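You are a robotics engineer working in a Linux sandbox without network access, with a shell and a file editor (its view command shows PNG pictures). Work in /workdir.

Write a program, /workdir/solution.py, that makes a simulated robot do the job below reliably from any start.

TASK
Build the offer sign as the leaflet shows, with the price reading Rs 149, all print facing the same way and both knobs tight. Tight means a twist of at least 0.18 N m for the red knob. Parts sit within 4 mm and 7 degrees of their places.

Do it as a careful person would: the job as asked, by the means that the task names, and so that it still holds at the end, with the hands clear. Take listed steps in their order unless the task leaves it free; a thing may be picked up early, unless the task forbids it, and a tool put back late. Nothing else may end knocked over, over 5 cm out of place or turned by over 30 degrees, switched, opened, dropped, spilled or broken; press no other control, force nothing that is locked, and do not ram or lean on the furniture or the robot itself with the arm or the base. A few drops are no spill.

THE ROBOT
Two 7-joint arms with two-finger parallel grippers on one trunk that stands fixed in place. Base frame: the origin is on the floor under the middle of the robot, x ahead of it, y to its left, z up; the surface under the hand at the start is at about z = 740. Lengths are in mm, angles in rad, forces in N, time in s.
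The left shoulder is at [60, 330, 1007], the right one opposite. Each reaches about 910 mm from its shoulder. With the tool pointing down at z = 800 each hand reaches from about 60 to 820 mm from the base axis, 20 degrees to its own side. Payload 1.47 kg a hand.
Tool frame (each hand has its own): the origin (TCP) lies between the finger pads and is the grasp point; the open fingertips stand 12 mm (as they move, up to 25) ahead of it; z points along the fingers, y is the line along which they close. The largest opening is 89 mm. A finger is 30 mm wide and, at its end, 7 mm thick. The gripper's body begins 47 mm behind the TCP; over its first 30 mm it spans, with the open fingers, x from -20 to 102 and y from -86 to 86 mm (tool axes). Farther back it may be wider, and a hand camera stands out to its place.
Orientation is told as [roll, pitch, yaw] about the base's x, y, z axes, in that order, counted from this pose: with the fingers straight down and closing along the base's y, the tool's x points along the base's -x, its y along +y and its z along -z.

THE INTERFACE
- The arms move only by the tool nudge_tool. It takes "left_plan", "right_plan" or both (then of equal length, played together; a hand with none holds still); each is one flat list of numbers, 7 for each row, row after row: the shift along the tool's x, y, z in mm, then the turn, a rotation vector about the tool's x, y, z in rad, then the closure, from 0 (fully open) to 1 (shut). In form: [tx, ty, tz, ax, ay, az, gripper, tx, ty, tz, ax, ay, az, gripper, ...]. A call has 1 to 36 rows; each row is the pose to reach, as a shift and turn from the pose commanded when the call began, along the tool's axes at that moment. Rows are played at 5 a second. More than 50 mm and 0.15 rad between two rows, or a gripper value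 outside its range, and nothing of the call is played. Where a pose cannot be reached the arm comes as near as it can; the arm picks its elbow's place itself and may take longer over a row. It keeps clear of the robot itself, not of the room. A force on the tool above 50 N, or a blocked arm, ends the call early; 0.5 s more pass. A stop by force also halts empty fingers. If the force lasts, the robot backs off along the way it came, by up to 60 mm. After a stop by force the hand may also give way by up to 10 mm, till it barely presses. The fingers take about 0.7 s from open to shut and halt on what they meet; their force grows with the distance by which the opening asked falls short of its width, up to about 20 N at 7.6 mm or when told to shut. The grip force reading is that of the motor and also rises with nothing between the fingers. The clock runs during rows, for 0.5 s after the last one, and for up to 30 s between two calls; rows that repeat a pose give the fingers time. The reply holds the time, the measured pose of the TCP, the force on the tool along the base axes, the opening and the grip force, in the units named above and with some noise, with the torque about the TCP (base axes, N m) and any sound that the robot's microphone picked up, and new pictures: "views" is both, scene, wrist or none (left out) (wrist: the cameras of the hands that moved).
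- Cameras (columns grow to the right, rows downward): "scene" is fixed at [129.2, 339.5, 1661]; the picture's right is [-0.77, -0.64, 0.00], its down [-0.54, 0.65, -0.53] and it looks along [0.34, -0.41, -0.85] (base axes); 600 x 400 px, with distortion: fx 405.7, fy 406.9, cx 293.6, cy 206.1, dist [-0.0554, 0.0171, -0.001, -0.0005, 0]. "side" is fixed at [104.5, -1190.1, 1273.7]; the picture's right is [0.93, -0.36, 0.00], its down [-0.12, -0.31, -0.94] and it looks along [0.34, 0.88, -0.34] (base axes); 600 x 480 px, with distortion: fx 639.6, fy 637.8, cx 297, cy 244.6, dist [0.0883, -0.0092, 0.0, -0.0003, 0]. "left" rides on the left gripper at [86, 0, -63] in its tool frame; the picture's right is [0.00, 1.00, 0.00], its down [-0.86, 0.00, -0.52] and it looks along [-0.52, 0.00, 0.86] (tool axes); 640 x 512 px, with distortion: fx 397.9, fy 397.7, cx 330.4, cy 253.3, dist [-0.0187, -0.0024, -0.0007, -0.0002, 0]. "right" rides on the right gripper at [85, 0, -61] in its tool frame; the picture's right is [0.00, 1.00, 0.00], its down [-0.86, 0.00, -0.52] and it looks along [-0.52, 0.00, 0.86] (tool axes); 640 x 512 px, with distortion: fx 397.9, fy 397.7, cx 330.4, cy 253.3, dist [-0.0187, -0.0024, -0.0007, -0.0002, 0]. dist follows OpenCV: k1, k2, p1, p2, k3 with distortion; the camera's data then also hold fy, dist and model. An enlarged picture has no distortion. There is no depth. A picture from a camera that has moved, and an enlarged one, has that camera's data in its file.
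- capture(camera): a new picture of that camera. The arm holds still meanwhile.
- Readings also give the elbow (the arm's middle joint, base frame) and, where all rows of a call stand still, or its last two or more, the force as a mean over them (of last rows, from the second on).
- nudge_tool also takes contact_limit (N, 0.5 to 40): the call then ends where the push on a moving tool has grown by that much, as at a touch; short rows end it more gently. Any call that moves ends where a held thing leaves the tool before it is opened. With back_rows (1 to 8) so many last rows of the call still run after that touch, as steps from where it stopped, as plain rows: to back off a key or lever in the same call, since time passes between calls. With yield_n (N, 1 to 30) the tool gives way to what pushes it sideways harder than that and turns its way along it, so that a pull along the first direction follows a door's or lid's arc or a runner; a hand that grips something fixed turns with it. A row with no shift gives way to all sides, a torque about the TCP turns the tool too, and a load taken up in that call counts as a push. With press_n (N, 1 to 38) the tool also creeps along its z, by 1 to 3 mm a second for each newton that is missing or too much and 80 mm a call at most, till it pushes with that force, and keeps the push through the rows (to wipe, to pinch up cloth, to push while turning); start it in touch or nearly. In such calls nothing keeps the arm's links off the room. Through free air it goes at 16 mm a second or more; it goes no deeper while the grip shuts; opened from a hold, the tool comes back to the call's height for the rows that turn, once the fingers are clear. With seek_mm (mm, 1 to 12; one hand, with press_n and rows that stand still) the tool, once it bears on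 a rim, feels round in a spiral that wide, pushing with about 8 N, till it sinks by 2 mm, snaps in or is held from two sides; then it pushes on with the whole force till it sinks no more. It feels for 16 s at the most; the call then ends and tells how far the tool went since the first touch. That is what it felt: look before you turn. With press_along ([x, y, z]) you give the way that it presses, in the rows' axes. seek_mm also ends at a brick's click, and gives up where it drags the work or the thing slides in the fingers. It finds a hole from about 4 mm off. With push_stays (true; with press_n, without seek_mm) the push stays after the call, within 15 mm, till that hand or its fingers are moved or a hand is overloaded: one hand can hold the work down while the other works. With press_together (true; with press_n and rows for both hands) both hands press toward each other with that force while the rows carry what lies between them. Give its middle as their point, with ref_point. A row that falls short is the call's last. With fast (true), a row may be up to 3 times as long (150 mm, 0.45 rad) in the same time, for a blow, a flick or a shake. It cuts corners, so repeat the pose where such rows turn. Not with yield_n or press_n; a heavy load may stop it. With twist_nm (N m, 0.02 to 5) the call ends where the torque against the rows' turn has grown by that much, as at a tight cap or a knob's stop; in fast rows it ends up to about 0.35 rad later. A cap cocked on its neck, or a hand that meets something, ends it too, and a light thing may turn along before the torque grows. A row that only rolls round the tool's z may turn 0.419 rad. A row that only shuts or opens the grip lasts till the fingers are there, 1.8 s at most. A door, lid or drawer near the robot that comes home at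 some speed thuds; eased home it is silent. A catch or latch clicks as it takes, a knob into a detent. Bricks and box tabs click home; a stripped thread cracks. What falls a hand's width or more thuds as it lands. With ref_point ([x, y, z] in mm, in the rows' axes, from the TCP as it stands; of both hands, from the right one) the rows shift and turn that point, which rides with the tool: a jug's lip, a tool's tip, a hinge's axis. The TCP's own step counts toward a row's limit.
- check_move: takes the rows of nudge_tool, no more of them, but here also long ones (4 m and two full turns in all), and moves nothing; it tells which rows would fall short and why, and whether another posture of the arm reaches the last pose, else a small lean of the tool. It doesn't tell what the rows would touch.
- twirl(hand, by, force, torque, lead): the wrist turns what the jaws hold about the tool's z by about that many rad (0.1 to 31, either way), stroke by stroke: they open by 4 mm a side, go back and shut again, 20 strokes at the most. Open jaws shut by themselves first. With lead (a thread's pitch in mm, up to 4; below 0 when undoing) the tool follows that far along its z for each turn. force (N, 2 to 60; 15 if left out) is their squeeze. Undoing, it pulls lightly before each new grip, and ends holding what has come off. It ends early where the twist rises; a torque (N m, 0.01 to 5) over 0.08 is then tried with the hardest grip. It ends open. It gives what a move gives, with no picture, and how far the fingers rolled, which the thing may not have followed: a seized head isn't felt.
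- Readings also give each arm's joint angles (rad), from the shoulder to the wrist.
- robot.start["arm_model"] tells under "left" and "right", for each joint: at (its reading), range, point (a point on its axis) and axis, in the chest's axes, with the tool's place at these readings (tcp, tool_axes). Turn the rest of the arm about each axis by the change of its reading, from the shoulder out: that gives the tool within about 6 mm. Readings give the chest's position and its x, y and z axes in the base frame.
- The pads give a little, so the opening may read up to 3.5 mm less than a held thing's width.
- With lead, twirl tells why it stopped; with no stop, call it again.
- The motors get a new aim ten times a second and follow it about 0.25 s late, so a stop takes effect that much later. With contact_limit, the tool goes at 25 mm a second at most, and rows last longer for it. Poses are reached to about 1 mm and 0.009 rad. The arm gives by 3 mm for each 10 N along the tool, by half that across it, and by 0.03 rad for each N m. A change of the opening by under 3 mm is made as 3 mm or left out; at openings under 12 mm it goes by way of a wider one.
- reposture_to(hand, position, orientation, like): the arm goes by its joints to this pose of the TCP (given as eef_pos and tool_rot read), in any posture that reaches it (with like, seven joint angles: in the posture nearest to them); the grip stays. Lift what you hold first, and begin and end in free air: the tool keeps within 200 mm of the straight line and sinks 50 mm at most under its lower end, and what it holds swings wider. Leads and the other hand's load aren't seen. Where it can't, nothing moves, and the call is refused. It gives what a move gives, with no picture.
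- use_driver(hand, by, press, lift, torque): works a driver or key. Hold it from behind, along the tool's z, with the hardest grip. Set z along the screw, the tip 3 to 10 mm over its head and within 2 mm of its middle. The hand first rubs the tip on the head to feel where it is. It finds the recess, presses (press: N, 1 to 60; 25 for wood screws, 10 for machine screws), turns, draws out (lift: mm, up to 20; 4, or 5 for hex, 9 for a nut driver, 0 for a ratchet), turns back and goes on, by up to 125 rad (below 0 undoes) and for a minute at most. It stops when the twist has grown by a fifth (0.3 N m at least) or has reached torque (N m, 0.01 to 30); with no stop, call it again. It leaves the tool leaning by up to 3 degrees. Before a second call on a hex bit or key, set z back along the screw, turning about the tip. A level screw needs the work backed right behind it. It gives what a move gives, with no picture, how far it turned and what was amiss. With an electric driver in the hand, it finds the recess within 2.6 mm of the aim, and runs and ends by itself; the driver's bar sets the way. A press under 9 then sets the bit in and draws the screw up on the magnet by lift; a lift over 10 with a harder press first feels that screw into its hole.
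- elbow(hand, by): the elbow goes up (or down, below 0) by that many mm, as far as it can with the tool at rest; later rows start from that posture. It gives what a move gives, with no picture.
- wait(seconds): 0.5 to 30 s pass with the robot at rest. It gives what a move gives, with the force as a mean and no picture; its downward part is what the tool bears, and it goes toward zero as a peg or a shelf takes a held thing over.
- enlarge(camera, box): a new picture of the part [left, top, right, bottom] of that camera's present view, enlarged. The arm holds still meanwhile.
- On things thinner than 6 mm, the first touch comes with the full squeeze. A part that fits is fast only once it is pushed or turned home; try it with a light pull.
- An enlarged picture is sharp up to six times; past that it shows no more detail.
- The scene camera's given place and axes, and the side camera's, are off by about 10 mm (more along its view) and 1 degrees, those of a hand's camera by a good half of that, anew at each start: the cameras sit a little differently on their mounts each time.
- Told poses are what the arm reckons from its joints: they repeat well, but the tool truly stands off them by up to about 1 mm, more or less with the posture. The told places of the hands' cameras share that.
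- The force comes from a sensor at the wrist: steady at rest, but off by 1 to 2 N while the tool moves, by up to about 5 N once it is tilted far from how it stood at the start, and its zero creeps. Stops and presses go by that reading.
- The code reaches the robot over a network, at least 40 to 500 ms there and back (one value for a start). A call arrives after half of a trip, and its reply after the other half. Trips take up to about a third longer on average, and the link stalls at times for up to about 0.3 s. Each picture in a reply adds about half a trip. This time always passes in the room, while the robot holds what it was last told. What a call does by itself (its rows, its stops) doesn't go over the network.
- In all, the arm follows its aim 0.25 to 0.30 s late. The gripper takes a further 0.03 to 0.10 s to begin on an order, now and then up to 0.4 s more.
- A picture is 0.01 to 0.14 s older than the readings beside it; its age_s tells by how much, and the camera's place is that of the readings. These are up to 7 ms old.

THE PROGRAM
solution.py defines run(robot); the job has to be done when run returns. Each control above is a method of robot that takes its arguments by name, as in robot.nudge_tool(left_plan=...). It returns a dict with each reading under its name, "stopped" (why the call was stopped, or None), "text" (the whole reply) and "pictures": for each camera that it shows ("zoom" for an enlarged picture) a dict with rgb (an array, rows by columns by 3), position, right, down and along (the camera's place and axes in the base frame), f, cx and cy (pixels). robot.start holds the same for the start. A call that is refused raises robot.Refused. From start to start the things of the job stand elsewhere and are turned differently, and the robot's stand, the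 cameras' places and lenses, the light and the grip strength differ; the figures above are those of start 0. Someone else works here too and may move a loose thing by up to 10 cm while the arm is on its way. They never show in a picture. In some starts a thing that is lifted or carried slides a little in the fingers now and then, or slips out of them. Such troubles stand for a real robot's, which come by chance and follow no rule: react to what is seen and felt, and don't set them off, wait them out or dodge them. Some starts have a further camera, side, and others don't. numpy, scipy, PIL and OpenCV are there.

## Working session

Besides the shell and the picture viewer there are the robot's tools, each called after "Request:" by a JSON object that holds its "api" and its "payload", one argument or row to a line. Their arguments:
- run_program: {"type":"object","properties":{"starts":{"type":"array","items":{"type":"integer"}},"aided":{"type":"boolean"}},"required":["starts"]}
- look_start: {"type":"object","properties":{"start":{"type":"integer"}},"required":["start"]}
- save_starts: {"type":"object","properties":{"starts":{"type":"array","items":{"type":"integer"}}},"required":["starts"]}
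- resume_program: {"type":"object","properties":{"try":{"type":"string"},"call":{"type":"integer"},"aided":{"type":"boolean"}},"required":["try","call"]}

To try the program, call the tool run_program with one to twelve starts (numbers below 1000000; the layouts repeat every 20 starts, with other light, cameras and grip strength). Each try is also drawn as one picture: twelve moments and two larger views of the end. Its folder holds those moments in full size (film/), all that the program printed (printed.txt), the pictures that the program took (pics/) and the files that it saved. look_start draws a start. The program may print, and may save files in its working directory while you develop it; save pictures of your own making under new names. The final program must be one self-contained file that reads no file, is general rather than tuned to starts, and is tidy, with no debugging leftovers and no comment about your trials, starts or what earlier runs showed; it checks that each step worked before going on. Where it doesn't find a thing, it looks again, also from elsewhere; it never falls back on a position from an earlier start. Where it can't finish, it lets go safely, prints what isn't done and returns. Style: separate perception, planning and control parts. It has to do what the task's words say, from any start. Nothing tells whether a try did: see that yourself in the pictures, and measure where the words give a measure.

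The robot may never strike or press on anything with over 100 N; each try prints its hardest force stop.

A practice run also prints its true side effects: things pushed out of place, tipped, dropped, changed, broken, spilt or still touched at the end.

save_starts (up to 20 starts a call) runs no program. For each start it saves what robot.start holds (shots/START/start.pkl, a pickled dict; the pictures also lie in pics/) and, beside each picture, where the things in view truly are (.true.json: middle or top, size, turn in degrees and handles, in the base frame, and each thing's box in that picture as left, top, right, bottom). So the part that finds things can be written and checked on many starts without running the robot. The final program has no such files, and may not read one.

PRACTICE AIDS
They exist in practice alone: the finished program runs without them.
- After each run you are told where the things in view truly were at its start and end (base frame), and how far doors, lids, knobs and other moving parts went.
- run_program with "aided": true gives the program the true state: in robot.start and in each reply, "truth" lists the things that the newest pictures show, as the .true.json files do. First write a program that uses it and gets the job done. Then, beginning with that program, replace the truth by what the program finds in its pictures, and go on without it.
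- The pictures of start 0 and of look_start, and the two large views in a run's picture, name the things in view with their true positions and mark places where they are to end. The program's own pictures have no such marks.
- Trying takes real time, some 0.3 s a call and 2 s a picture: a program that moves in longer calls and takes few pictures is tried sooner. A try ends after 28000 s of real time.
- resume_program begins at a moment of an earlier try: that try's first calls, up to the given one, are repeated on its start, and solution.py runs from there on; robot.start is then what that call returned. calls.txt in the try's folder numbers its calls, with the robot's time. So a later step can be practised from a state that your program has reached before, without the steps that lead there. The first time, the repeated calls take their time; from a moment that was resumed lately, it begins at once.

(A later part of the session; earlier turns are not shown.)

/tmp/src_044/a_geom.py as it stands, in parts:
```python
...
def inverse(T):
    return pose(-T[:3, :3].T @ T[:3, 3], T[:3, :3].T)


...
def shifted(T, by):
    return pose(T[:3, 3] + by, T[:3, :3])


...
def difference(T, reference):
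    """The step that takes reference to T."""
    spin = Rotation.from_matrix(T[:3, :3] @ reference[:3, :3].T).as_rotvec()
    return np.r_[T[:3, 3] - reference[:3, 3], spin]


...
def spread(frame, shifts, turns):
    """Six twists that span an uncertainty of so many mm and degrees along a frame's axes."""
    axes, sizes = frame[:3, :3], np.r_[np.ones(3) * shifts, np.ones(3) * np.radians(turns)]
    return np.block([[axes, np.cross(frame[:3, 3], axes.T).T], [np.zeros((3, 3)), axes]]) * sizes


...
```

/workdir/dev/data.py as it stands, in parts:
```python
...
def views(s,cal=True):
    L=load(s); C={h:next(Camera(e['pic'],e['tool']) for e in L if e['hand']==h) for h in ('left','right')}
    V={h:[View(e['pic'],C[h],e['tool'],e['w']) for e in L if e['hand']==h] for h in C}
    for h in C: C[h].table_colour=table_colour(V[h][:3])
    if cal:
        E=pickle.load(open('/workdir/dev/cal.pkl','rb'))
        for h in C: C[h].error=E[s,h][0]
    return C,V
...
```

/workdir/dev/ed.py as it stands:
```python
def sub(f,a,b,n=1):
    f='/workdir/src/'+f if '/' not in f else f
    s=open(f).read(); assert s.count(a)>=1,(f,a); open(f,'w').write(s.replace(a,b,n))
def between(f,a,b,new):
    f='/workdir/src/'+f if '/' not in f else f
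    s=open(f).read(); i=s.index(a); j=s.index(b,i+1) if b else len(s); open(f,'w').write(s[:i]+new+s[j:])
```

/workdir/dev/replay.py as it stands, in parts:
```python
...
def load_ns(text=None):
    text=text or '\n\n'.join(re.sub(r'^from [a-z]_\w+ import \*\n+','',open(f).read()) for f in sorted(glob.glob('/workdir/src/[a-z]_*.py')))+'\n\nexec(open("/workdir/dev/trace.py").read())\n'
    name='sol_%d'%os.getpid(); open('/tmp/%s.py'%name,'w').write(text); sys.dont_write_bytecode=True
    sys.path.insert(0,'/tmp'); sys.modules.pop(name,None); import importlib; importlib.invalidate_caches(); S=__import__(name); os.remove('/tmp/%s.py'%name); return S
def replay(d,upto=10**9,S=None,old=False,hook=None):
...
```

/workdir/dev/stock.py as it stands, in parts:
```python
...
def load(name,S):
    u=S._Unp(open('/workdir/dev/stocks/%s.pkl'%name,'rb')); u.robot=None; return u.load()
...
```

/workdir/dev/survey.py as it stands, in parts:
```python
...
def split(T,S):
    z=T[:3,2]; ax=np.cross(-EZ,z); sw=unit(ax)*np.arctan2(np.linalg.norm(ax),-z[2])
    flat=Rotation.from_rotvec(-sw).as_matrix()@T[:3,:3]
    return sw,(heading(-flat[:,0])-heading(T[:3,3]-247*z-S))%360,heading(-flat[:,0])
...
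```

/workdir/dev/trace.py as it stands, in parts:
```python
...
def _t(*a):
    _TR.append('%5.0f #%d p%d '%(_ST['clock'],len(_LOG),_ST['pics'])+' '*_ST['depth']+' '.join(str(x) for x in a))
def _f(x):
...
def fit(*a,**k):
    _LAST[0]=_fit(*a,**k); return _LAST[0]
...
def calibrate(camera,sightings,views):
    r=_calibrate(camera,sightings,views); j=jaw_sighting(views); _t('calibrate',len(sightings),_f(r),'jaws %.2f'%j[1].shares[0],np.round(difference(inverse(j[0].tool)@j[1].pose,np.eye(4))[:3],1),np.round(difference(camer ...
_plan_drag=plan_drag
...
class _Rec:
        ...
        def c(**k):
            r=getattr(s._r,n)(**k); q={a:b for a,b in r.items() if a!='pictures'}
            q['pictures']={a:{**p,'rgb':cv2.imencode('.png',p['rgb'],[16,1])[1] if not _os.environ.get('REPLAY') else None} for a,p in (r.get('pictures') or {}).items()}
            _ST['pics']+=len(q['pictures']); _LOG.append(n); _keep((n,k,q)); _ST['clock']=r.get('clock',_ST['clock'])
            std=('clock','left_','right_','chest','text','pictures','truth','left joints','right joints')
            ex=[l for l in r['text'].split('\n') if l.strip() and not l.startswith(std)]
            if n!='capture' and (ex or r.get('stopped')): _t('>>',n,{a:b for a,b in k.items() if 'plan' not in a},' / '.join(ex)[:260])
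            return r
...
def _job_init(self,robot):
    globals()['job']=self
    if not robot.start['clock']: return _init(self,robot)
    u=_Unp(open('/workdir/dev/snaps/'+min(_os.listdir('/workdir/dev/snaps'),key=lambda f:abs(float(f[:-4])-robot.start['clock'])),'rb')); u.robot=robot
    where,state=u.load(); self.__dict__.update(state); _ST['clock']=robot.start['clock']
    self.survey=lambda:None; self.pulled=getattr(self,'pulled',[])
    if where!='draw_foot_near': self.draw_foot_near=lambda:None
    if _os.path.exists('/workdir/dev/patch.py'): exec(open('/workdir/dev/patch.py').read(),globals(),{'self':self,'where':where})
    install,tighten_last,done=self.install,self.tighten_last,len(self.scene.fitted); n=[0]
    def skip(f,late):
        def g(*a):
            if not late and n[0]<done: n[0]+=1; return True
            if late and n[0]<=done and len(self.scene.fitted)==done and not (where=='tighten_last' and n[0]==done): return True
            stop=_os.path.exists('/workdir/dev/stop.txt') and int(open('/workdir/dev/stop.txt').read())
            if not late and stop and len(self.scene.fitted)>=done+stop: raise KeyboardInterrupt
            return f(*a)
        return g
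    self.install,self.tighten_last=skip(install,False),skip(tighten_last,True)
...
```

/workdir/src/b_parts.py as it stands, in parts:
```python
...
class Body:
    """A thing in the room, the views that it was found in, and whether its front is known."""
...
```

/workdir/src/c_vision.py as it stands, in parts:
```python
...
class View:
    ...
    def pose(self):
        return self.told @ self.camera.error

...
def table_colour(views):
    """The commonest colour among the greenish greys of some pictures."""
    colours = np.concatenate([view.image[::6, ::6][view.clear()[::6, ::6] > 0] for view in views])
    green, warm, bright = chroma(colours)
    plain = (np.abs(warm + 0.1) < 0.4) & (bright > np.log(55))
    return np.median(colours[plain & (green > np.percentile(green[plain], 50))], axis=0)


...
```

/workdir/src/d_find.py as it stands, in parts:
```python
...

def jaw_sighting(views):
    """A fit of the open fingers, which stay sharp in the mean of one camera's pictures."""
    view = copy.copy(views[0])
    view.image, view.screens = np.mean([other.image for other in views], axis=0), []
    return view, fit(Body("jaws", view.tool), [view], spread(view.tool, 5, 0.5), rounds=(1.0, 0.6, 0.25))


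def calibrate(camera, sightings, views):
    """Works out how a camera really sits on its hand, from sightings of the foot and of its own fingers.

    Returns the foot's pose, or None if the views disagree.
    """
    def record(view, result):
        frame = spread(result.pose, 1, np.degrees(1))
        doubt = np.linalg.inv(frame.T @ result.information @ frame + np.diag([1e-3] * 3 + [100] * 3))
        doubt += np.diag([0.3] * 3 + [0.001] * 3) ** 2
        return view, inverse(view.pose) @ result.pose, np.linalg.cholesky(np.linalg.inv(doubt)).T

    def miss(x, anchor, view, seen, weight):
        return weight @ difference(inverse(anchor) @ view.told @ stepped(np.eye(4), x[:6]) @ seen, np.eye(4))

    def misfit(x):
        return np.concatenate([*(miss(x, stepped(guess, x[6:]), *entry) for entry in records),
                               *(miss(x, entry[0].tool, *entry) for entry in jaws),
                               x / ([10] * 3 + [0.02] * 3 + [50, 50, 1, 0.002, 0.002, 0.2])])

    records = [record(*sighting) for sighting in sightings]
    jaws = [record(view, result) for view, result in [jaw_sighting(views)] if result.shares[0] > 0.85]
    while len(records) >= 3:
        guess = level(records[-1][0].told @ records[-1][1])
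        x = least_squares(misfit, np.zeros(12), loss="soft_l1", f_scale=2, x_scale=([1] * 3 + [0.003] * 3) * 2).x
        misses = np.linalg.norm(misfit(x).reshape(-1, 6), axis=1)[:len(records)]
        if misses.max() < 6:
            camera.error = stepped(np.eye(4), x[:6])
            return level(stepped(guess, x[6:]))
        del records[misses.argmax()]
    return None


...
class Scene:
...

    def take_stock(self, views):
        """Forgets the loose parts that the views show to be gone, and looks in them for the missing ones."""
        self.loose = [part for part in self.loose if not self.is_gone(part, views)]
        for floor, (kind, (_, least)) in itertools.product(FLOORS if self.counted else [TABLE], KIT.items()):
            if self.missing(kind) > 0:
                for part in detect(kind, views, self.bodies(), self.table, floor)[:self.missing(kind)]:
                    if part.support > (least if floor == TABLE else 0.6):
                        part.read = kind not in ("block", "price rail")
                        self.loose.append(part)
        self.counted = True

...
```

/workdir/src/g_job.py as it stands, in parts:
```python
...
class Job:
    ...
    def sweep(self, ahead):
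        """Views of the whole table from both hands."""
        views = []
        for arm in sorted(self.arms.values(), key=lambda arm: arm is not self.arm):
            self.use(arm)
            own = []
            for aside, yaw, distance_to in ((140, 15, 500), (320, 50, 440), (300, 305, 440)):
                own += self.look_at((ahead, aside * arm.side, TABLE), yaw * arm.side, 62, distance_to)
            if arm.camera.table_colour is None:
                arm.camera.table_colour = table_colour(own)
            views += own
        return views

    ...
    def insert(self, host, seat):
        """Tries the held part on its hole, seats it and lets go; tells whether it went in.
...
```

```bash
cd /workdir; cat src/e_plan.py
```

```text
from d_find import *

# =============================================================================
# Planning: reach, clearance and routes
# =============================================================================

OPEN = 88.7
ROW_SHIFT, ROW_TURN = 48, 0.145


def tool_axes(yaw, pitch=0):
    return turn(EZ, yaw) @ turn(EY, pitch) @ TOOL_DOWN


def attitude(T):
    """A tool's lean from straight down as a rotation vector, and its yaw."""
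    axis = np.cross(-EZ, T[:3, 2])
    swing = unit(axis) * np.arctan2(np.linalg.norm(axis), -T[2, 2])
    return swing, heading(-Rotation.from_rotvec(-swing).apply(T[:3, 0]))


def points_down(T):
    """Whether a tool leans little enough to work on the table."""
    return lean(T) > 180 - 53


def between(start, end, shift=ROW_SHIFT, angle=ROW_TURN):
    """Rows from one pose straight to another."""
    step = difference(end, start)
    count = int(np.ceil(max(np.linalg.norm(step[:3]) / shift, np.linalg.norm(step[3:]) / angle, 1)))
    return [stepped(start, step * k / count) for k in range(1, count + 1)]


class Reach:
    """What one arm can reach, reckoned from where its wrist has to be."""

    def __init__(self, shoulder):
        self.shoulder = shoulder

    def wrist(self, T):
        return T[:3, 3] - 246.7 * T[:3, 2] - self.shoulder

    def bend(self, T):
        """Where the forearm ends, from the shoulder."""
        wrist, along = self.wrist(T), T[:3, 2]
        return wrist - 76 * unit(wrist - along * (wrist @ along))

    def stretch(self, T):
        return np.linalg.norm(self.bend(T))

    def room(self, T, obstacles):
        """The room round the forearm's thick end, which hangs low when the tool leans outward; 40 mm at most."""
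        bend = self.bend(T)
        spots = self.shoulder + [bend, bend - 100 * unit(bend * (1, 1, 0)) + 30 * EZ]
        tall = obstacles[obstacles[:, 2] > spots[0, 2] - 140]
        return np.linalg.norm(tall[:, None] - spots, axis=2).min(initial=140) - 100

    def twist(self, T):
        """The tool's yaw against the arm, from 0 to 360 degrees; the last joint's stop lies at both ends."""
        return (attitude(T)[1] - heading(self.wrist(T))) % 360

    def strain(self, T):
        """0 for an easy pose, 1 or more for one out of reach."""
        return max(0, (self.stretch(T) - 560) / 80, (abs(self.twist(T) - 180) - 110) / 45,
                   (240 - np.linalg.norm(self.wrist(T)[:2])) / 90)

    def drawn_in(self, T):
        inward = unit(-self.wrist(T) * (1, 1, 0))
        while self.stretch(T) > 630 and self.wrist(T) @ inward < 0:
            T = shifted(T, 5 * inward)
        return T


def clearance(T, opening, obstacles, load=None, floor=TABLE):
    """The room round a hand and its load, which is a shape and its pose in the tool frame; 40 mm at most."""
    least = 40
    for frame, boxes in [(T, hand_boxes(opening))] + ([(T @ load[1], load[0].boxes)] if load else []):
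        corners = apply(frame, box_corners(boxes).reshape(-1, 3))
        near = obstacles[((obstacles > corners.min(axis=0) - 40) & (obstacles < corners.max(axis=0) + 40)).all(axis=1)]
        least = min(least, distance(apply(inverse(frame), near), boxes), corners[:, 2].min() - floor)
    return least


def route(reach, start, twist, goal, opening, obstacles, load):
    """Rows through free air to a goal, over or round what is in the way, or None.

    The way may be as narrow as its ends are, and has to widen with the distance from them.
    """
    (swing, yaw), (last_swing, last_yaw) = attitude(start), attitude(goal)
    sweep = reach.twist(goal) - twist - wrap(reach.twist(start) - twist)
    sweep += wrap(last_yaw - yaw - sweep)
    angle = np.radians(abs(sweep)) + np.linalg.norm(last_swing - swing)

    def at(position, share):
        lean_now = Rotation.from_rotvec(swing + share * (last_swing - swing)).as_matrix()
        return pose(position, lean_now @ tool_axes(yaw + share * sweep))

    def rows(stops, fineness):
        for (a, done), (b, share) in zip(stops, stops[1:]):
            count = int(np.ceil(fineness * max(np.linalg.norm(b - a) / ROW_SHIFT, (share - done) * angle / ROW_TURN)))
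            yield from (at(a + (b - a) * k / count, done + (share - done) * k / count) for k in range(1, count + 1))
            if count and share in (0, 1):
                yield at(b, share)

    def room(T):
        return min(clearance(T, opening, obstacles, load, TABLE + 35), reach.room(T, obstacles))

    ends = [(T[:3, 3], room(T)) for T in (start, goal)]

    def passable(T, widening):
        needed = min(20, *(least - 2 + widening * np.linalg.norm(T[:3, 3] - place) for place, least in ends))
        return reach.stretch(T) < 644 and room(T) > needed

    first, last = start[:3, 3], goal[:3, 3]
    ways = [[(first, 0), (last, 1)]]
    for height in np.arange(max(first[2], last[2]), 1200, 35):
        for bend in (0, -130, 130):
            places = (first, 0), ((first + last) / 2 + bend * EX, 0.5), (last, 1)
            high = [(reach.drawn_in(at((*place[:2], height), share))[:3, 3], share) for place, share in places]
            ways.append([(first, 0), *high, (last, 1)])
    return next((list(rows(way, 1)) for widening, way in itertools.product((0.15, 0.02), ways)
                 if all(passable(T, widening) for T in rows(way, 2))), None)


def looking_at(target, yaw, elevation, distance_to):
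    """The tool pose from which a hand's camera has the target in the middle of its picture."""
    axes = tool_axes(yaw, elevation - 58.9)
    return pose(target - axes @ ((86, 0, -62) + distance_to * np.array([-0.517, 0, 0.856])), axes)


def viewpoint(reach, target, yaw, elevation, distance_to, obstacles, load=None, leeway=75):
    """A pose to look from that is as near the wish as reach and room allow, or None."""
    options = []
    for aside, tilt, further in itertools.product(range(-leeway, leeway + 1, 15), (0, -10, 10, -20), (0, 50, 110)):
        wish = looking_at(target, yaw + aside, elevation + tilt, distance_to + further)
        T = reach.drawn_in(wish)
        off, strain = gap(T, wish)[0] / distance_to, reach.strain(T)
        if strain < 0.9 and off < 0.3 and elevation + tilt > 30:
            options.append((abs(aside) / 30 + abs(tilt) / 12 + further / 70 + 6 * off + strain ** 2, T))
    options.sort(key=lambda option: option[0])
    return next((T for _, T in options if clearance(T, OPEN, obstacles, load, TABLE + 30) > 25), None)


# =============================================================================
# Planning: grasps
# =============================================================================

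STANDOFF = 55
SLACK = 8
STROKE = 36
PAD = lattice((-13.5, 0, -22.5), (13.5, 0, -1.5), 3)


@dataclass
class Handling:
    """How a kind of part is held, and how it goes in."""
    width: float        # between the fingers
    opening: float      # to come and go with
    spots: list         # where the middle of the pads may be, as (x, z)
    floor: float        # the fingers stay above this z
    pitches: tuple
    entry: float        # how far above its seat it meets its hole
    clear: float        # how far above its seat it is clear of everything
    capture: float      # how far off it still finds its hole; it may differ for x, y and z
    home: float = 4.5   # from how far above its seat it may be let go
    skew: float = 0.0   # how far it is turned once seated: a tab that lies flush on a wall can be jolted out


BLOCK = Handling(20, 44, [(0, 53), (9, 53), (-9, 53)], 25, (0, 15, 30, 45), 10, 78, 1.3, skew=2.5)
HANDLING = {
    "post": Handling(12, 40, [(0, 112), (0, 88)], 62, (0, 20, 45), 22, 70, 2.0, home=9),
    "price rail": Handling(26, 46, [(25, 15), (-25, 15), (0, 15), (45, 15), (-45, 15)], 3, (0, 15, 30), 80.4, 114, 1.6),
    "top rail": Handling(10, 30, [(0, 24), (30, 24), (-30, 24), (0, 28.5)], 12, (0, 15, 30), 21, 34, 1.8, home=11),
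    "knob": Handling(26.7, 45, [(0, 19)], 3, (0, 22), 4.8, 18, 1.25),
    "poster": Handling(1.2, 24, [(0, 60), (-30, 60), (30, 60)], 35, (0, 15, 30), 16, 45, (3.3, 1.5, 0)),
    **dict.fromkeys(["block", *BLOCK_WIDTHS], BLOCK),
}


@dataclass(eq=False)
class Grasp:
    """The tool in a part's frame as the fingers come, and once they have squared the part up."""
    tool: np.ndarray
    held: np.ndarray
    width: float
    opening: float
    cost: float = 0.0


def approach(T):
    """The most downward way in which open fingers can pass a part."""
    return unit(T[2, 1] * T[:3, 1] - EZ)


def grasp_pose(part, grasp):
    """Where the tool takes a part. The poster is stood upright in its slot, or it would bind there."""
    if part.kind == "poster" and lean(part.pose) < 10:
        upright = pose(rotation=turn(EX, -np.degrees(np.arcsin(part.pose[2, 1]))))
        return part.centred @ upright @ pose(-part.shape.middle) @ grasp.tool
    return part.pose @ grasp.tool


def standoff(T, by=STANDOFF):
    return shifted(T, -by * approach(T))


def grasp_at(part, spot, axes, width, opening, cost, floor=-np.inf, skew=np.eye(3)):
    """A grasp with the pads on a spot, drawn back until the fingers clear the ground; None if too little is held."""
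    lost = 13 * width * Rotation.from_matrix(skew).magnitude()
    held, skew = pose(spot + (12 - fingertip(width)) * axes[:, 2], axes), pose(spot - skew @ spot, skew)
    corners = box_corners(finger_boxes(opening)).reshape(-1, 3) + (0, 0, fingertip(width) - fingertip(opening))
    for _ in range(30):
        if (apply(held, corners)[:, 2].min() > floor - 0.1
                and distance(apply(inverse(held), part.shape.skin), finger_boxes(opening)[-1:]) > 4
                and apply(part.pose @ skew @ held, corners)[:, 2].min() > part.bottom + 2.4):
            break
        held = shifted(held, -axes[:, 2])
    pads, boxes = apply(held, PAD + (0, 0, fingertip(width)))[:, None], part.shape.boxes
    covered = ((pads > boxes[:, 0]) & (pads < boxes[:, 1]) | (np.abs(axes[:, 1]) > 0.99)).all(axis=2)
    extents, touched = (box_corners(boxes) - held[:3, 3]) @ axes[:, 1], covered.any(axis=0)
    reaches = [(side * extents).max(axis=1) for side in (1, -1)]
    faces_met = [reach > reach[touched].max(initial=-np.inf) - 5.5 for reach in reaches]
    area = 9 * min(covered[:, met].any(axis=1).sum() for met in faces_met) - lost
    if area < 60:
        return None
    low, high = extents[touched].min(), extents[touched].max()
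    held, less = shifted(held, (low + high) / 2 * axes[:, 1]), max(width - (high - low), 0)
    return Grasp(skew @ held, held, width - less, opening - less, cost + 300 / area)


def fitting_grasps(part):
    """The grasps with which a part can be put into the sign."""
    way = HANDLING[part.kind]
    yaws = np.arange(0, 360, 360 / max(2, part.shape.symmetry))
    pitches = sorted({sign * pitch for pitch in way.pitches for sign in (1, -1)})
    for (rank, (x, z)), yaw, pitch in itertools.product(enumerate(way.spots), yaws, pitches):
        axes, cost = tool_axes(yaw, pitch), 0.3 * rank + abs(pitch) / 10
        if points_down(part.pose[:3, :3] @ axes):
            yield grasp_at(part, np.array([x, 0, z]), axes, way.width, way.opening, cost, way.floor)


def passing_grasps(part):
    """Grasps by which a part can be lifted however it lies: square on two faces, or eased off that a little."""
    rotation, corners = part.pose[:3, :3], part.shape.corners
    across = [turn(EZ, 36 * k) @ EY for k in range(5)] if part.kind == "knob" else np.eye(3)
    for axis, sign, pitch in itertools.product(across, (1, -1), (0, 22, -22, 45, -45)):
        closing, extent = sign * rotation @ axis, corners @ axis
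        slope, width = np.degrees(np.arcsin(np.clip(closing[2], -1, 1))), np.ptp(extent)
        frame = rotation.T @ turn(EZ, heading(closing) - 90)
        axes = frame @ turn(EX, slope) @ turn(EY, pitch) @ TOOL_DOWN
        spots = [part.shape.middle + axis * ((extent.max() + extent.min()) / 2 - part.shape.middle @ axis)]
        eases = 0, np.clip(slope, -20, 20)
        if "rail" in part.kind:
            top = ((corners - spots[0]) @ axes[:, 2]).min()
            spots = [spots[0] + depth * axes[:, 2] + offset * EX
                     for depth in ((0,) if pitch else (0, top - 1.5, top - 5)) for offset in (0, 35, -35)]
            eases = 0, 20, -20
        for spot, ease in itertools.product(spots, eases):
            if width < 56 and abs(slope - ease) < 46:
                cost = abs(pitch) / 20 + abs(spot[0]) / 30 + abs(ease) / 20
                yield grasp_at(part, spot, axes, width, width + 18, cost, skew=turn(frame[:, 0], -ease))


def pose_cost(reach, T, opening, obstacles, rise, floor=TABLE):
    """How awkward a pose and the one above it are; infinite if they can't be taken."""
    strain = max(reach.strain(T), reach.strain(standoff(T, rise)))
    room = min(clearance(T, opening, obstacles, None, floor), reach.room(T, obstacles)) if strain < 1 else 0
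    way_in = min(clearance(standoff(T, by), opening, obstacles) for by in (30, STANDOFF)) if room >= 1 else 0
    if way_in < 1:
        return np.inf
    return 3 * strain ** 4 + 4 * ramp(-room, -8, -1) + 3 * ramp(-way_in, -6, -1)


def pinch_cost(T, width, obstacles):
    """How near the closing fingers come to a part's neighbours; infinite if they would take one along."""
    room = distance(apply(inverse(T), obstacles[np.linalg.norm(obstacles - T[:3, 3], axis=1) < 80]),
                    finger_boxes(max(width - 4, 0))[[0, 4]])
    return np.inf if room < 0.5 else 3 * ramp(-room, -4, 0)


def pick_options(reach, part, grasps, obstacles):
    """The grasps that a hand can take, with their costs, the best first."""
    options = [(grasp.cost + pose_cost(reach, T, grasp.opening, obstacles, STANDOFF)
                + pinch_cost(T, grasp.width, obstacles), grasp)
               for grasp in grasps if grasp for T in [grasp_pose(part, grasp)]]
    return sorted((option for option in options if option[0] < np.inf), key=lambda option: option[0])


def plan_seating(reach, part, grasp, goal, obstacles):
    """The cost and the turn about the seat's axis of the best way to seat a part that is held so."""
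    if not points_down(grasp.held):
        return np.inf, 0
    return min((pose_cost(reach, goal @ pose(rotation=turn(EZ, yaw)) @ grasp.held, grasp.opening, obstacles,
                          HANDLING[part.kind].clear), yaw) for yaw in np.arange(0, 360, 360 / part.shape.symmetry))


def plan_fitting(reach, part, grasps, goal, obstacles):
    """The cost and grasp of the best way to pick a part up and seat it; infinite and None if there is none."""
    best = np.inf, None
    for cost, grasp in pick_options(reach, part, grasps, obstacles):
        if cost > best[0]:
            break
        best = min(best, (cost + plan_seating(reach, part, grasp, goal, obstacles)[0], grasp), key=lambda plan: plan[0])
    return best


def righted(part, grasp):
    """The most upright attitude in which a hand can set a part down, and the height from which it has to let go."""
    rotation, tool = part.pose[:3, :3], grasp.held[:3, :3]
    options = [Rotation.align_vectors([EZ], [rotation[:, 2]])[0].as_matrix() @ rotation, rotation]
    if "rail" in part.kind:
        options += [turn(EX, roll) for roll in range(-170, 180, 10)]
    else:
        options += [turn(rotation @ tool[:, 1], angle) @ rotation for angle in (90, -90)]
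    options = [option for option in options if points_down(option @ tool)]
    best = max(options, key=lambda option: option[2, 2], default=rotation)
    if best[2, 2] < min(0.95, rotation[2, 2] + 0.3):
        best = rotation
    fingers = apply(grasp.held, box_corners(finger_boxes(grasp.width + SLACK)).reshape(-1, 3))
    return best, max(0.5, 2.5 + (part.shape.corners @ best[2]).min() - (fingers @ best[2]).min())


def settled(part, T):
    """How a part comes to lie that is let go in this pose: a rail that is turned far enough falls upright."""
    return level(T) if "rail" in part.kind and lean(T) < 50 else T


def set_down_poses(reach, part, grasp, room, obstacles):
    """Poses on the bare table at which a held part can be let go; near, roomy and easy places come first."""
    rotation, drop = righted(part, grasp)
    places, rooms = GRID[::14, ::14].reshape(-1, 2), room[::14, ::14].ravel()
    away, out = (np.linalg.norm(places - point[:2], axis=1) for point in (part.middle, reach.shoulder))
    order = np.argsort(away + np.maximum(out, 550) + 4 * np.maximum(out, 640) - 3 * np.minimum(rooms, 70))
    for margin, limit in ((40, 1.5), (22, 3.5), (8, 7)):
        for place, yaw in itertools.product(places[order][rooms[order] > margin][:200], range(0, 360, 20)):
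            T = resting(part.shape, turn(EZ, yaw) @ rotation, place, TABLE + drop)
            if (map_values(room, apply(T, part.shape.core)).min() > margin
                    and pose_cost(reach, T @ grasp.held, grasp.width + SLACK, obstacles, STANDOFF, TABLE - 8) < limit):
                yield T


def plan_set_down(reach, part, grasp, goal, room, obstacles):
    """Where to let go of a part so that it can next be fitted, or else be turned more upright; None without room."""
    poses = itertools.islice(set_down_poses(reach, part, grasp, room, obstacles), 150)
    stands = [(T, Body(part.kind, settled(part, T), part.shape)) for T in poses]
    if not stands:
        return None
    T, first = stands[0]
    fitting = list(fitting_grasps(first))
    righting = [way for way in passing_grasps(first) if way and righted(first, way)[0][2, 2] > first.pose[2, 2] + 0.3]
    ready = (T for T, stand in stands if plan_fitting(reach, stand, fitting, goal, obstacles)[0] < 7)
    turnable = (T for T, stand in stands
                if any(cost < 6 for cost, _ in pick_options(reach, stand, righting, obstacles)))
    return next(itertools.chain(ready, turnable), T)


def plan_strokes(reach, knob, rail, obstacles):
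    """The cost of the best way to turn a knob, and a function that gives the tool's pose at each angle of a stroke.

    The fingers stand a little outside the knob's middle, so as to pass the ridge, and may lean to reach further.
    """
    outward = np.sign((knob.middle - rail.middle) @ rail.pose[:3, 0]) * rail.pose[:3, 0]
    axis = pose((*knob.pose[:2, 3], TABLE), turn(EZ, heading(outward)))

    def strokes(yaw, pitch):
        tips = pose((8, 0, max(165.5, 160 + 16 * np.sin(np.radians(pitch)))), turn(EY, -pitch) @ tool_axes(yaw))
        return lambda angle: axis @ pose(rotation=turn(EZ, angle)) @ tips @ pose((0, 0, -fingertip(27)))

    def awkwardness(yaw, pitch):
        tools = [strokes(yaw, pitch)(angle) for angle in (-STROKE, 0, STROKE)]
        strain = max(reach.strain(T) for T in [*tools, raised(tools[1], 30)])
        return (3 * strain ** 4 + pitch / 10 - sum(min(clearance(T, 34, obstacles), 6) for T in tools)
                + 100 * (strain > 1 or np.ptp([reach.twist(T) for T in tools]) > 180))

    cost, *way = min((awkwardness(*way), *way) for way in itertools.product((0, 180), (0, 14, 27)))
    return cost, strokes(*way)


# =============================================================================
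# Planning: drawing things near
# =============================================================================

AXLE = 60


def sockets(foot):
    return apply(foot, [(-SPAN, 0, 0), (SPAN, 0, 0)])


def workable(foot, reaches, clutter, limit):
    """Whether both hands reach both sockets, with room to work."""
    far = max(np.linalg.norm((place - reach.shoulder)[:2]) for place in sockets(foot) for reach in reaches)
    return far < limit and all(clearance(foot @ pose((x, 0, height), tool_axes(yaw)), 45, clutter) > 10
                               for x, height in ((-60, 140), (60, 140), (-108, 190), (108, 190)) for yaw in (0, 180))


def trailed(foot, end, first, run, second):
    """The foot's poses when it is led by one socket: it swings about a point near its other end like a trailer."""
    axle = pose((-end * AXLE, 0, 0))
    poses = [foot @ axle]
    for step in (pose(rotation=turn(EZ, first)), pose((run, 0, 0)), pose(rotation=turn(EZ, second))):
        poses += between(poses[-1], poses[-1] @ step, 10, 0.06)
    return [T @ inverse(axle) for T in poses]


def drag_options(foot, end, room, reaches):
    """Swing, run and swing that keep the foot on the bare table, with costs that favour an easy reach."""
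    swings, runs = np.arange(-96, 97, 6), np.arange(-220, 221, 10)
    first, run, second = np.meshgrid(swings, runs, swings, indexing="ij")
    way = np.exp(1j * np.radians(heading(foot[:3, 0]) + first))
    axle = complex(*apply(foot, (-end * AXLE, 0, 0))[:2]) + run * way
    way = way * np.exp(1j * np.radians(second))
    rim = lattice((-125, -50), (125, 50), 25)
    rim = rim[(np.abs(rim) == (125, 50)).any(axis=1)] @ (1, 1j) + end * AXLE
    spots = axle[..., None] + way[..., None] * rim
    margin = map_values(room, np.stack([spots.real, spots.imag], axis=-1)).min(axis=-1)
    i, j = len(swings) // 2, len(runs) // 2
    free = margin >= min(8, margin[i, j, i])

    def unbroken(passable, middle, axis):
        halves = np.split(passable, [middle], axis)
        before = np.flip(np.logical_and.accumulate(np.flip(halves[0], axis), axis), axis)
        return np.concatenate([before, np.logical_and.accumulate(halves[1], axis)], axis)

    free = unbroken(free[:, j:j + 1, i:i + 1], i, 0) & unbroken(free[:, :, i:i + 1], j, 1) & unbroken(free, i, 2)
    far = np.max([np.abs(axle + way * (end * AXLE + x) - complex(*reach.shoulder[:2]))
                  for x in (-SPAN, SPAN) for reach in reaches], axis=0)
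    effort = 1.5 * (np.abs(first) + np.abs(second)) + 0.5 * np.abs(run)
    cost = 6 * np.maximum(far, 660) + effort - 6 * np.minimum(margin, 25)
    return [(value, end, *moves) for value, *moves in zip(cost[free], first[free], run[free], second[free])]


def plan_drag(foot, reaches, room, obstacles, clutter):
    """The hand, its grasp on a socket and the foot's poses that bring the foot within easy reach, or None."""
    options = sorted(option for end in (1, -1) for option in drag_options(foot, end, room, reaches.values()))
    for _, end, *moves in options[:3000]:
        poses = trailed(foot, end, *moves)
        if not workable(poses[-1], reaches.values(), clutter, np.inf):
            continue
        for yaw, (hand, reach) in itertools.product((0, 180, 90, 270), reaches.items()):
            tool = pose((end * SPAN, 0, PLATE_TOP + 4 + fingertip(22.8)), tool_axes(yaw))
            grasp = Grasp(tool, tool, 22.8, 45)
            tools = [T @ grasp.tool for T in [*poses[::3], poses[-1]]]
            if (np.ptp([reach.twist(T) for T in tools]) < 200
                    and all(pose_cost(reach, T, grasp.opening, obstacles, STANDOFF) < 2.5 for T in tools)):
                return hand, grasp, poses
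    return None


def plan_pull(reach, tray, obstacles):
    """Where a hand can pinch the near rim of a tray, and the shift that draws the tray a little nearer; or None."""
    toward = apply(inverse(tray.pose), reach.shoulder)
    outward = max((EX, EY, -EX, -EY), key=lambda way: way @ toward)
    rim = ((tray.shape.corners @ outward).max() - 2) * outward + (8.5 + fingertip(4)) * EZ
    shift = 30 * tray.pose[:3, :3] @ outward
    for aside, yaw in itertools.product((0, 40, -40, 80, -80), (90, -90)):
        tool = tray.pose @ pose(rim + aside * np.cross(EZ, outward), tool_axes(heading(outward) + yaw))
        if all(pose_cost(reach, T, 36, obstacles, STANDOFF) < 3 for T in (tool, shifted(tool, shift))):
            return tool, shift
    return None


def slides(reach, part, table, obstacles):
    """Shifts over the table that bring a part to where it can be grasped, the best first."""
    grasps, options = list(passing_grasps(part)), []
    for way, length in itertools.product(heading(part.pose[:3, 0]) + np.arange(0, 360, 30), (60, 115, 160)):
        shift = length * turn(EZ, way) @ EX
        path = [shifted(part.pose, share * shift + 3 * EZ) for share in np.linspace(0, 1, 9)[1:]]
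        if (all(distance(apply(inverse(T), obstacles), part.shape.boxes) > 0 for T in path)
                and map_values(table.open, apply(path[-1], part.shape.core)).all()):
            best = pick_options(reach, Body(part.kind, path[-1], part.shape), grasps, obstacles)[:1]
            options += [(cost + length / 20, shift) for cost, _ in best]
    return [shift for _, shift in sorted(options, key=lambda option: option[0])]


def plan_slide(reach, part, table, obstacles):
    """Where shut fingers can get behind a part that can't be grasped, and the shift that frees it; or None."""
    skin, height = apply(part.pose, part.shape.skin), max(part.top - 14, part.bottom + 4)
    for shift in slides(reach, part, table, obstacles):
        for pitch, yaw in itertools.product((0, 20, -20, 40, -40), heading(shift) + np.arange(0, 360, 90)):
            tool = pose((*part.middle[:2], height), tool_axes(yaw, pitch))
            tool = tool @ pose((np.clip(pitch, -16, 16), 0, -fingertip(0)))
            while min(distance(apply(inverse(raised(tool, by)), skin), finger_boxes(0)) for by in (0, 7)) < 3:
                tool = shifted(tool, -2 * unit(shift))
            if all(pose_cost(reach, shifted(tool, share * shift), 0, obstacles, STANDOFF) < 5 for share in (0, 0.5, 1)):
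                return tool, shift
    return None
```

```bash
cd /workdir; python - <<'E'
import sys; sys.path.insert(0,'dev')
from ed import *
between('d_find.py','def jaw_sighting(views):','def calibrate(','''def jaw_sightings(views):
    """A fit of the open fingers, which stay sharp in the mean of one camera's pictures; none if it is poor."""
    view = copy.copy(views[0])
    view.image, view.screens, view.tones = np.mean([other.image for other in views], axis=0), [], {}
    guesses = [Body("jaws", shifted(view.tool, by * view.pose[:3, 2])) for by in (0, -15, 15, -30, 30, -45, 45)]
    fits = [fit(guess, [view], spread(view.tool, 5, 0.5), rounds=(1.0, 0.6, 0.25)) for guess in guesses]
    best = max(fits, key=lambda result: result.shares[0] * (result.counts[0] > 15))
    return [(view, best)] if best.shares[0] > 0.85 else []


def introduce(camera, views):
    """Learns from a camera's first pictures how it shows the table, and roughly where it sits on its hand."""
    camera.table_colour = table_colour(views)
    for view, jaws in jaw_sightings(views):
        camera.error = inverse(camera.mount) @ inverse(jaws.pose) @ view.pose


''')
sub('d_find.py','''    jaws = [record(view, result) for view, result in [jaw_sighting(views)] if result.shares[0] > 0.85]
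''','''    jaws = [record(*sighting) for sighting in jaw_sightings(views)]
    start = np.r_[difference(camera.error, np.eye(4)), np.zeros(6)]
''')
sub('d_find.py','''    records = [record(*sighting) for sighting in sightings]
    jaws = [record(*sighting) for sighting in jaw_sightings(views)]
''','''    records, jaws = ([record(*sighting) for sighting in group] for group in (sightings, jaw_sightings(views)))
''')
sub('d_find.py','least_squares(misfit, np.zeros(12),','least_squares(misfit, start,')
sub('d_find.py','x / ([10] * 3 + [0.02] * 3','x / ([10, 10, 20] + [0.02] * 3')
sub('g_job.py','''                arm.camera.table_colour = table_colour(own)
''','''                introduce(arm.camera, own)
''')
sub('dev/trace.py',"j=jaw_sighting(views); _t('calibrate',len(sightings),_f(r),'jaws %.2f'%j[1].shares[0],np.round(difference(inverse(j[0].tool)@j[1].pose,np.eye(4))[:3],1),","_t('calibrate',len(sightings),_f(r),[('jaws %.2f'%j[1].shares[0],np.round(difference(inverse(j[0].tool)@j[1].pose,np.eye(4))[:3],1).tolist()) for j in jaw_sightings(views)],")
E
cat > /tmp/a.py <<'E'
import sys,time; sys.path.insert(0,'/workdir/dev')
from replay import *
def hook(S):
    f=S.introduce
    def g(c,v):
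        t=time.process_time(); f(c,v); print('  intro',np.round(S.difference(c.error,np.eye(4))*[1,1,1,1e3,1e3,1e3],1),'%.1fs'%(time.process_time()-t),[(round(r.shares[0],2),round(r.counts[0])) for _,r in S.jaw_sightings(v)])
    S.introduce=g
for r in sys.argv[1:]:
    print(r); S=replay(r,50,hook=hook)
    for l in S._TR:
        if 'calibrate' in l or 'take_stock' in l: print(re.sub(r'@\[[^\]]*\] y-?\d+ l\d+','',l)[:230])
E
OMP_NUM_THREADS=1 python /tmp/a.py 056_start263 056_start262 056_start270 2>&1 | tail -30; grep -h "calibrate" runs/056_start262/trace.txt runs/056_start270/trace.txt
```

```text
056_start263
  intro [ 3.5  0.1 29.6 -0.2  0.9  1.9] 0.2s [(np.float64(1.0), 75)]
  intro [-3.9 -0.9 -3.1  1.7 -2.5 -8.4] 0.2s [(np.float64(1.0), 94)]
   70 #36 p9  calibrate 6 [551.46, -60.57, 740.0] [('jaws 1.00', [-0.1, 0.2, 0.2])] [-3.5 -0.9 -2.9  1.1 -4.5 -9.3]
   97 #48 p12  calibrate 4 [551.49, -61.54, 740.0] [('jaws 1.00', [0.0, 0.3, -0.1])] [ 3.7  0.2 29.6 -0.3  2.1  3.5]
   97 #48 p12  = take_stock price rail s0.93 | top rail s0.78 | poster s0.88 | block s0.92 | block s0.86 | block s0.82 | block s0.79 | block s0.75 | block s0.74 | post s0.78 | post s0.78 | knob s0.83 | knob s0.83
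056_start262
  intro [ 8.4 -5.2 -9.2 -1.3  1.2  1.2] 0.3s [(np.float64(1.0), 94)]
  intro [ 0.5  2.7 10.6 -4.1 -1.1  1.1] 0.2s [(np.float64(1.0), 94)]
   82 #37 p9  calibrate 4 [586.56, 48.54, 740.0] [('jaws 1.00', [0.0, -0.2, 0.0])] [  0.5   1.7  11.2 -14.7  -1.9   1.4]
  117 #50 p12  calibrate 6 [586.53, 48.92, 740.0] [('jaws 1.00', [0.1, 0.2, 0.0])] [ 7.9 -6.2 -9.  -8.5  6.1 -0.9]
  117 #50 p12  = take_stock price rail s0.84 | top rail s0.86 | poster s0.91 | block s0.83 | block s0.81 | block s0.79 | block s0.78 | block s0.76 | block s0.73 | post s0.79 | post s0.77 | knob s0.86 | knob s0.83
056_start270
  intro [-7.9 -3.8 -2.4  1.1  1.8 -0.3] 0.2s [(np.float64(1.0), 94)]
  intro [-0.3 -1.8 -9.6  1.4  1.3  3.4] 0.2s [(np.float64(1.0), 94)]
   74 #38 p9  calibrate 4 [509.29, -53.6, 740.0] [('jaws 1.00', [0.1, 0.2, -0.0])] [-0.  -2.1 -9.6 -0.8  0.   3.2]
  100 #50 p12  calibrate 4 [509.15, -52.55, 740.0] [('jaws 1.00', [0.0, 0.1, 0.0])] [-7.5 -3.9 -2.6  0.6 -1.   0.8]
  100 #50 p12  = take_stock price rail s0.84 | top rail s0.73 | poster s0.81 | block s0.84 | block s0.81 | block s0.81 | block s0.81 | block s0.80 | block s0.71 | post s0.73 | post s0.67 | knob s0.82 | knob s0.81
   82 #37 p9  calibrate 4 [586.54, 48.56, 740.0] jaws 1.00 [ 0.  -0.2 -0. ] [  0.5   1.7  11.1 -14.4  -1.9   1.5]
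  117 #50 p12  calibrate 4 [586.57, 48.9, 740.0] jaws 1.00 [0.1 0.  0.1] [ 7.9 -6.3 -8.9 -9.   5.6 -0.2]
   74 #38 p9  calibrate 4 [509.23, -53.62, 740.0] jaws 1.00 [0.1 0.3 0.1] [ 0.1 -2.3 -9.5 -1.4 -0.4  3.4]
  100 #50 p12  calibrate 4 [509.16, -52.55, 740.0] jaws 1.00 [0.  0.1 0. ] [-7.4 -3.9 -2.5  0.5 -1.2  0.9]
```

```bash
cd /workdir; awk '$1>=395 && $1<=480' runs/056_start270/trace.txt | grep -v "wrench\|follow foot" | cut -c1-330 | head -50
```

```text
  395 #221 p41   = set_fingers 44 -> 44.0 0.0N
  395 #221 p41  confirm 1@[494.7, -62.4, 845.7] y33 l0
  402 #227 p43   follow 1 s0.92 c1.00 [0.98 0.97] [95 65] d [ 0.3  0.2 -0.2] [-0.   0.4  2.3]
  402 #227 p43 install 4 price rail [19.4,0,6]
  402 #227 p43  take_anyhow 4@[552.4, -474.0, 751.1] y-162 l89
  402 #227 p43   pick 4@[552.4, -474.0, 751.1] y-162 l89 G([0, -21, 54] a[0.0, 0.7, -0.7] w38)
  407 #230 p44    follow 4 s0.82 c1.00 [0.74 0.81 0.84 0.96] [ 92  67  60 104] d [-0.2  0.2 -0.2] [-0.2  0.1  0.3]
  415 #235 p44    = set_fingers 0 -> 38.1 27.1N
  421 #240 p45    follow 4 s0.83 held n67 d [0.7 0.1 2.5] [-0.   2.6  0. ]
  421 #240 p45  set_down [526.43, -42.08, 812.73]
  436 #245 p46   follow 4 s0.49 held n61 d [-0.1  0.1  0.2] [-0. -0. -0.]
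  440 #248 p46   = set_fingers 46 -> 46.7 0.1N
  443 #250 p46   park right
  445 #251 p46    >> nudge_tool {} right hand out of reach, approached as far as the arm can: row 6 (row 6: the arm would meet the robot's body; short by 9.0 mm and 0.175 rad)
  445 #251 p46    !! Setback the right arm stopped: out of reach
  445 #251 p46 recover
  447 #253 p46  = set_fingers 50 -> 50.0 0.1N
  448 #254 p46  >> nudge_tool {} right hand out of reach, approached as far as the arm can: row 1 (row 1: the arm would meet the robot's body; short by 17.0 mm and 0.0 rad)
  448 #254 p46 install 4 price rail [19.4,0,6]
  448 #254 p46  park right
  449 #255 p46   >> nudge_tool {} right hand out of reach, approached as far as the arm can: row 1 (row 1: the arm would meet the robot's body; short by 6.0 mm and 0.122 rad)
  449 #255 p46   !! Setback the right arm stopped: out of reach
  449 #255 p46 recover
  452 #257 p46  = set_fingers 50 -> 50.0 0.0N
  452 #258 p46  >> nudge_tool {} right hand out of reach, approached as far as the arm can: row 1 (row 1: the arm would meet the robot's body; short by 17.0 mm and 0.0 rad)
  452 #258 p46 install 4 price rail [19.4,0,6]
  452 #258 p46  park right
  453 #259 p46   >> nudge_tool {} right hand out of reach, approached as far as the arm can: row 1 (row 1: the arm would meet the robot's body; short by 6.0 mm and 0.122 rad)
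  453 #259 p46   !! Setback the right arm stopped: out of reach
  453 #259 p46 recover
  456 #261 p46  = set_fingers 50 -> 50.0 0.0N
  457 #262 p46  >> nudge_tool {} right hand out of reach, approached as far as the arm can: row 1 (row 1: the arm would meet the robot's body; short by 17.0 mm and 0.0 rad)
  457 #262 p46 install 4 price rail [19.4,0,6]
  457 #262 p46  park right
  458 #263 p46   >> nudge_tool {} right hand out of reach, approached as far as the arm can: row 1 (row 1: the arm would meet the robot's body; short by 6.0 mm and 0.122 rad)
  458 #263 p46   !! Setback the right arm stopped: out of reach
  458 #263 p46 recover
  460 #265 p46  = set_fingers 50 -> 50.0 0.1N
  461 #266 p46  >> nudge_tool {} right hand out of reach, approached as far as the arm can: row 1 (row 1: the arm would meet the robot's body; short by 17.0 mm and 0.0 rad)
  461 #266 p46 install 4 price rail [19.4,0,6]
  461 #266 p46  park right
  462 #267 p46   >> nudge_tool {} right hand out of reach, approached as far as the arm can: row 1 (row 1: the arm would meet the robot's body; short by 6.0 mm and 0.122 rad)
  462 #267 p46   !! Setback the right arm stopped: out of reach
  462 #267 p46 recover
  465 #269 p46  = set_fingers 50 -> 50.0 0.1N
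  466 #270 p46  >> nudge_tool {} right hand out of reach, approached as far as the arm can: row 1 (row 1: the arm would meet the robot's body; short by 17.0 mm and 0.0 rad)
  466 #270 p46 install 4 price rail [19.4,0,6]
  466 #270 p46  park right
  467 #271 p46   >> nudge_tool {} right hand out of reach, approached as far as the arm can: row 1 (row 1: the arm would meet the robot's body; short by 6.0 mm and 0.122 rad)
  467 #271 p46   !! Setback the right arm stopped: out of reach
```

```bash
cd /workdir; cat > /tmp/r.py <<'E'
import sys,pickle,numpy as np
start,log=pickle.load(open('/workdir/runs/%s/rec.pkl'%sys.argv[1],'rb')); h='left'
for rng in sys.argv[2:]:
  a,b=map(int,rng.split('-'))
  for i in range(a,b+1):
    n,k,q=log[i-1]; h='left' if 'left_plan' in k or k.get('hand')=='left' or k.get('camera')=='left' else 'right' if 'right_plan' in k or k.get('hand')=='right' or k.get('camera')=='right' else h
    if h+'_eef_pos' not in q or n=='wait' and len(sys.argv)>9: continue
    print(i,n[:5],h[0],len(k.get(h+'_plan',[]))//7,np.round(q[h+'_eef_pos']).astype(int).tolist(),np.round(q[h+'_tool_rot'],2).tolist(),'J',np.round(q[h+'_joint angles'],1).tolist(),'E',np.round(q[h+'_elbow']).astype(int).tolist(),'w',q[h+'_gripper_width'],(q['stopped'] or '')[:30])
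E
python /tmp/r.py 056_start270 226-252; ls runs/056_start270/film; python -c "
import pickle
start,log=pickle.load(open('/workdir/runs/056_start270/rec.pkl','rb'))
for k,v in start['arm_model']['right'].items(): print(k,v)"
```

```text
226 wait l 0 [330, 480, 1081] [0.0, 0.0, 1.57] J [-0.1, -0.6, -0.3, 2.2, -0.2, 1.5, -1.9] E [-67, 333, 1276] w 88.8 
228 nudge r 13 [559, -494, 827] [0.0, 0.79, -1.27] J [-1.3, 1.4, 1.3, 1.3, -0.6, 1.7, -1.9] E [195, -591, 1053] w 55.9 
229 wait r 0 [559, -494, 828] [0.0, 0.79, -1.27] J [-1.3, 1.4, 1.3, 1.3, -0.6, 1.7, -1.9] E [195, -591, 1054] w 55.9 
231 nudge r 2 [559, -494, 828] [0.0, 0.79, -1.27] J [-1.3, 1.4, 1.3, 1.3, -0.6, 1.7, -1.9] E [195, -591, 1054] w 55.9 
232 wait r 0 [559, -494, 828] [0.0, 0.79, -1.27] J [-1.3, 1.4, 1.3, 1.3, -0.6, 1.7, -1.9] E [195, -591, 1054] w 55.9 
233 nudge r 3 [560, -494, 773] [0.0, 0.79, -1.27] J [-1.2, 1.4, 1.3, 1.3, -0.6, 1.6, -1.9] E [200, -591, 1032] w 55.9 
234 wait r 0 [560, -494, 773] [0.0, 0.79, -1.27] J [-1.2, 1.4, 1.3, 1.3, -0.6, 1.6, -1.9] E [200, -591, 1032] w 55.9 
235 nudge r 1 [559, -494, 773] [0.0, 0.79, -1.27] J [-1.2, 1.4, 1.3, 1.3, -0.6, 1.6, -1.9] E [200, -591, 1032] w 38.1 
236 nudge r 6 [559, -494, 791] [0.0, 0.79, -1.27] J [-1.3, 1.4, 1.3, 1.3, -0.6, 1.6, -1.9] E [198, -592, 1041] w 38.1 
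237 wait r 0 [559, -494, 791] [0.0, 0.79, -1.27] J [-1.3, 1.4, 1.3, 1.3, -0.6, 1.6, -1.9] E [198, -592, 1041] w 38.1 
238 nudge r 3 [559, -494, 806] [0.0, 0.79, -1.27] J [-1.3, 1.4, 1.3, 1.3, -0.6, 1.6, -1.9] E [197, -592, 1044] w 38.1 
239 wait r 0 [559, -494, 806] [0.0, 0.79, -1.27] J [-1.3, 1.4, 1.3, 1.3, -0.6, 1.6, -1.9] E [196, -592, 1044] w 38.1 
241 nudge r 18 [499, -498, 875] [-0.5, 0.23, -3.0] J [-1.8, 0.8, 1.4, 2.1, -0.3, 1.0, -0.5] E [65, -558, 1199] w 38.1 
242 nudge r 18 [428, -504, 874] [-0.52, -0.37, 1.45] J [-2.6, 0.5, 1.9, 2.7, 0.3, 0.4, 0.8] E [-19, -435, 1274] w 38.1 
243 nudge r 14 [385, -508, 840] [-0.0, -0.84, 0.13] J [-2.6, 0.5, 2.0, 2.8, 1.7, 0.1, 0.6] E [-31, -437, 1270] w 38.1 
244 wait r 0 [385, -508, 840] [-0.0, -0.84, 0.13] J [-2.6, 0.5, 2.0, 2.8, 1.7, 0.1, 0.6] E [-31, -437, 1270] w 38.1 
246 nudge r 2 [385, -508, 806] [-0.0, -0.83, 0.13] J [-2.5, 0.3, 1.8, 2.8, 1.9, 0.3, 0.4] E [29, -420, 1289] w 38.1 
247 nudge r 4 [385, -508, 795] [-0.0, -0.83, 0.13] J [-2.4, 0.2, 1.6, 2.8, 1.9, 0.5, 0.4] E [58, -406, 1295] w 38.1 
248 nudge r 1 [385, -508, 795] [-0.0, -0.83, 0.13] J [-2.4, 0.2, 1.6, 2.8, 1.9, 0.5, 0.4] E [58, -406, 1295] w 46.7 
249 nudge r 6 [385, -508, 815] [-0.0, -0.83, 0.13] J [-2.5, 0.4, 1.8, 2.8, 1.9, 0.3, 0.4] E [11, -426, 1285] w 46.7 
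250 nudge r 3 [385, -507, 855] [-0.0, -0.83, 0.13] J [-2.7, 0.6, 2.0, 2.8, 1.5, 0.0, 0.8] E [-55, -439, 1259] w 46.7 
251 nudge r 18 [378, -504, 882] [-0.45, -0.6, 0.82] J [-3.1, 0.6, 2.4, 3.0, 0.7, 0.2, 1.1] E [-73, -377, 1269] w 46.7 
252 wait r 0 [378, -504, 882] [-0.45, -0.6, 0.82] J [-3.1, 0.6, 2.4, 3.0, 0.7, 0.2, 1.1] E [-73, -377, 1269] w 46.7 
00_0s.png
01_27s.png
02_49s.png
03_79s.png
04_134s.png
05_168s.png
06_201s.png
07_253s.png
08_317s.png
09_394s.png
10_462s.png
11_558s.png
at [-1.13097, -0.68836, 0.80285, 2.1403, 0.47508, 1.52629, 2.6625]
range [[-3.05433, 3.05433], [-2.02458, 2.05949], [-3.05433, 3.05433], [-0.05236, 3.15905], [-3.05433, 3.05433], [-1.65806, 3.10669], [-3.05433, 3.05433]]
point [[60.0, -330.0, 0.0], [60.0, -330.0, 0.0], [-19.3, -161.6, 226.3], [26.9, -171.0, 249.4], [349.6, -298.8, 303.0], [349.6, -298.8, 303.0], [417.0, -333.8, 205.9]]
axis [[0.0, 0.0, 1.0], [0.9048, 0.4259, 0.0], [-0.2705, 0.5748, 0.7723], [0.3919, 0.7985, -0.457], [0.8864, -0.4607, -0.0448], [0.4612, 0.8873, 0.0], [-0.0003, 0.0002, -1.0]]
slides [False, False, False, False, False, False, False]
tcp [416.9, -333.8, 56.1]
tool_axes [[-1.0, 0.0002, 0.0003], [0.0002, 1.0, 0.0002], [-0.0003, 0.0002, -1.0]]
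```

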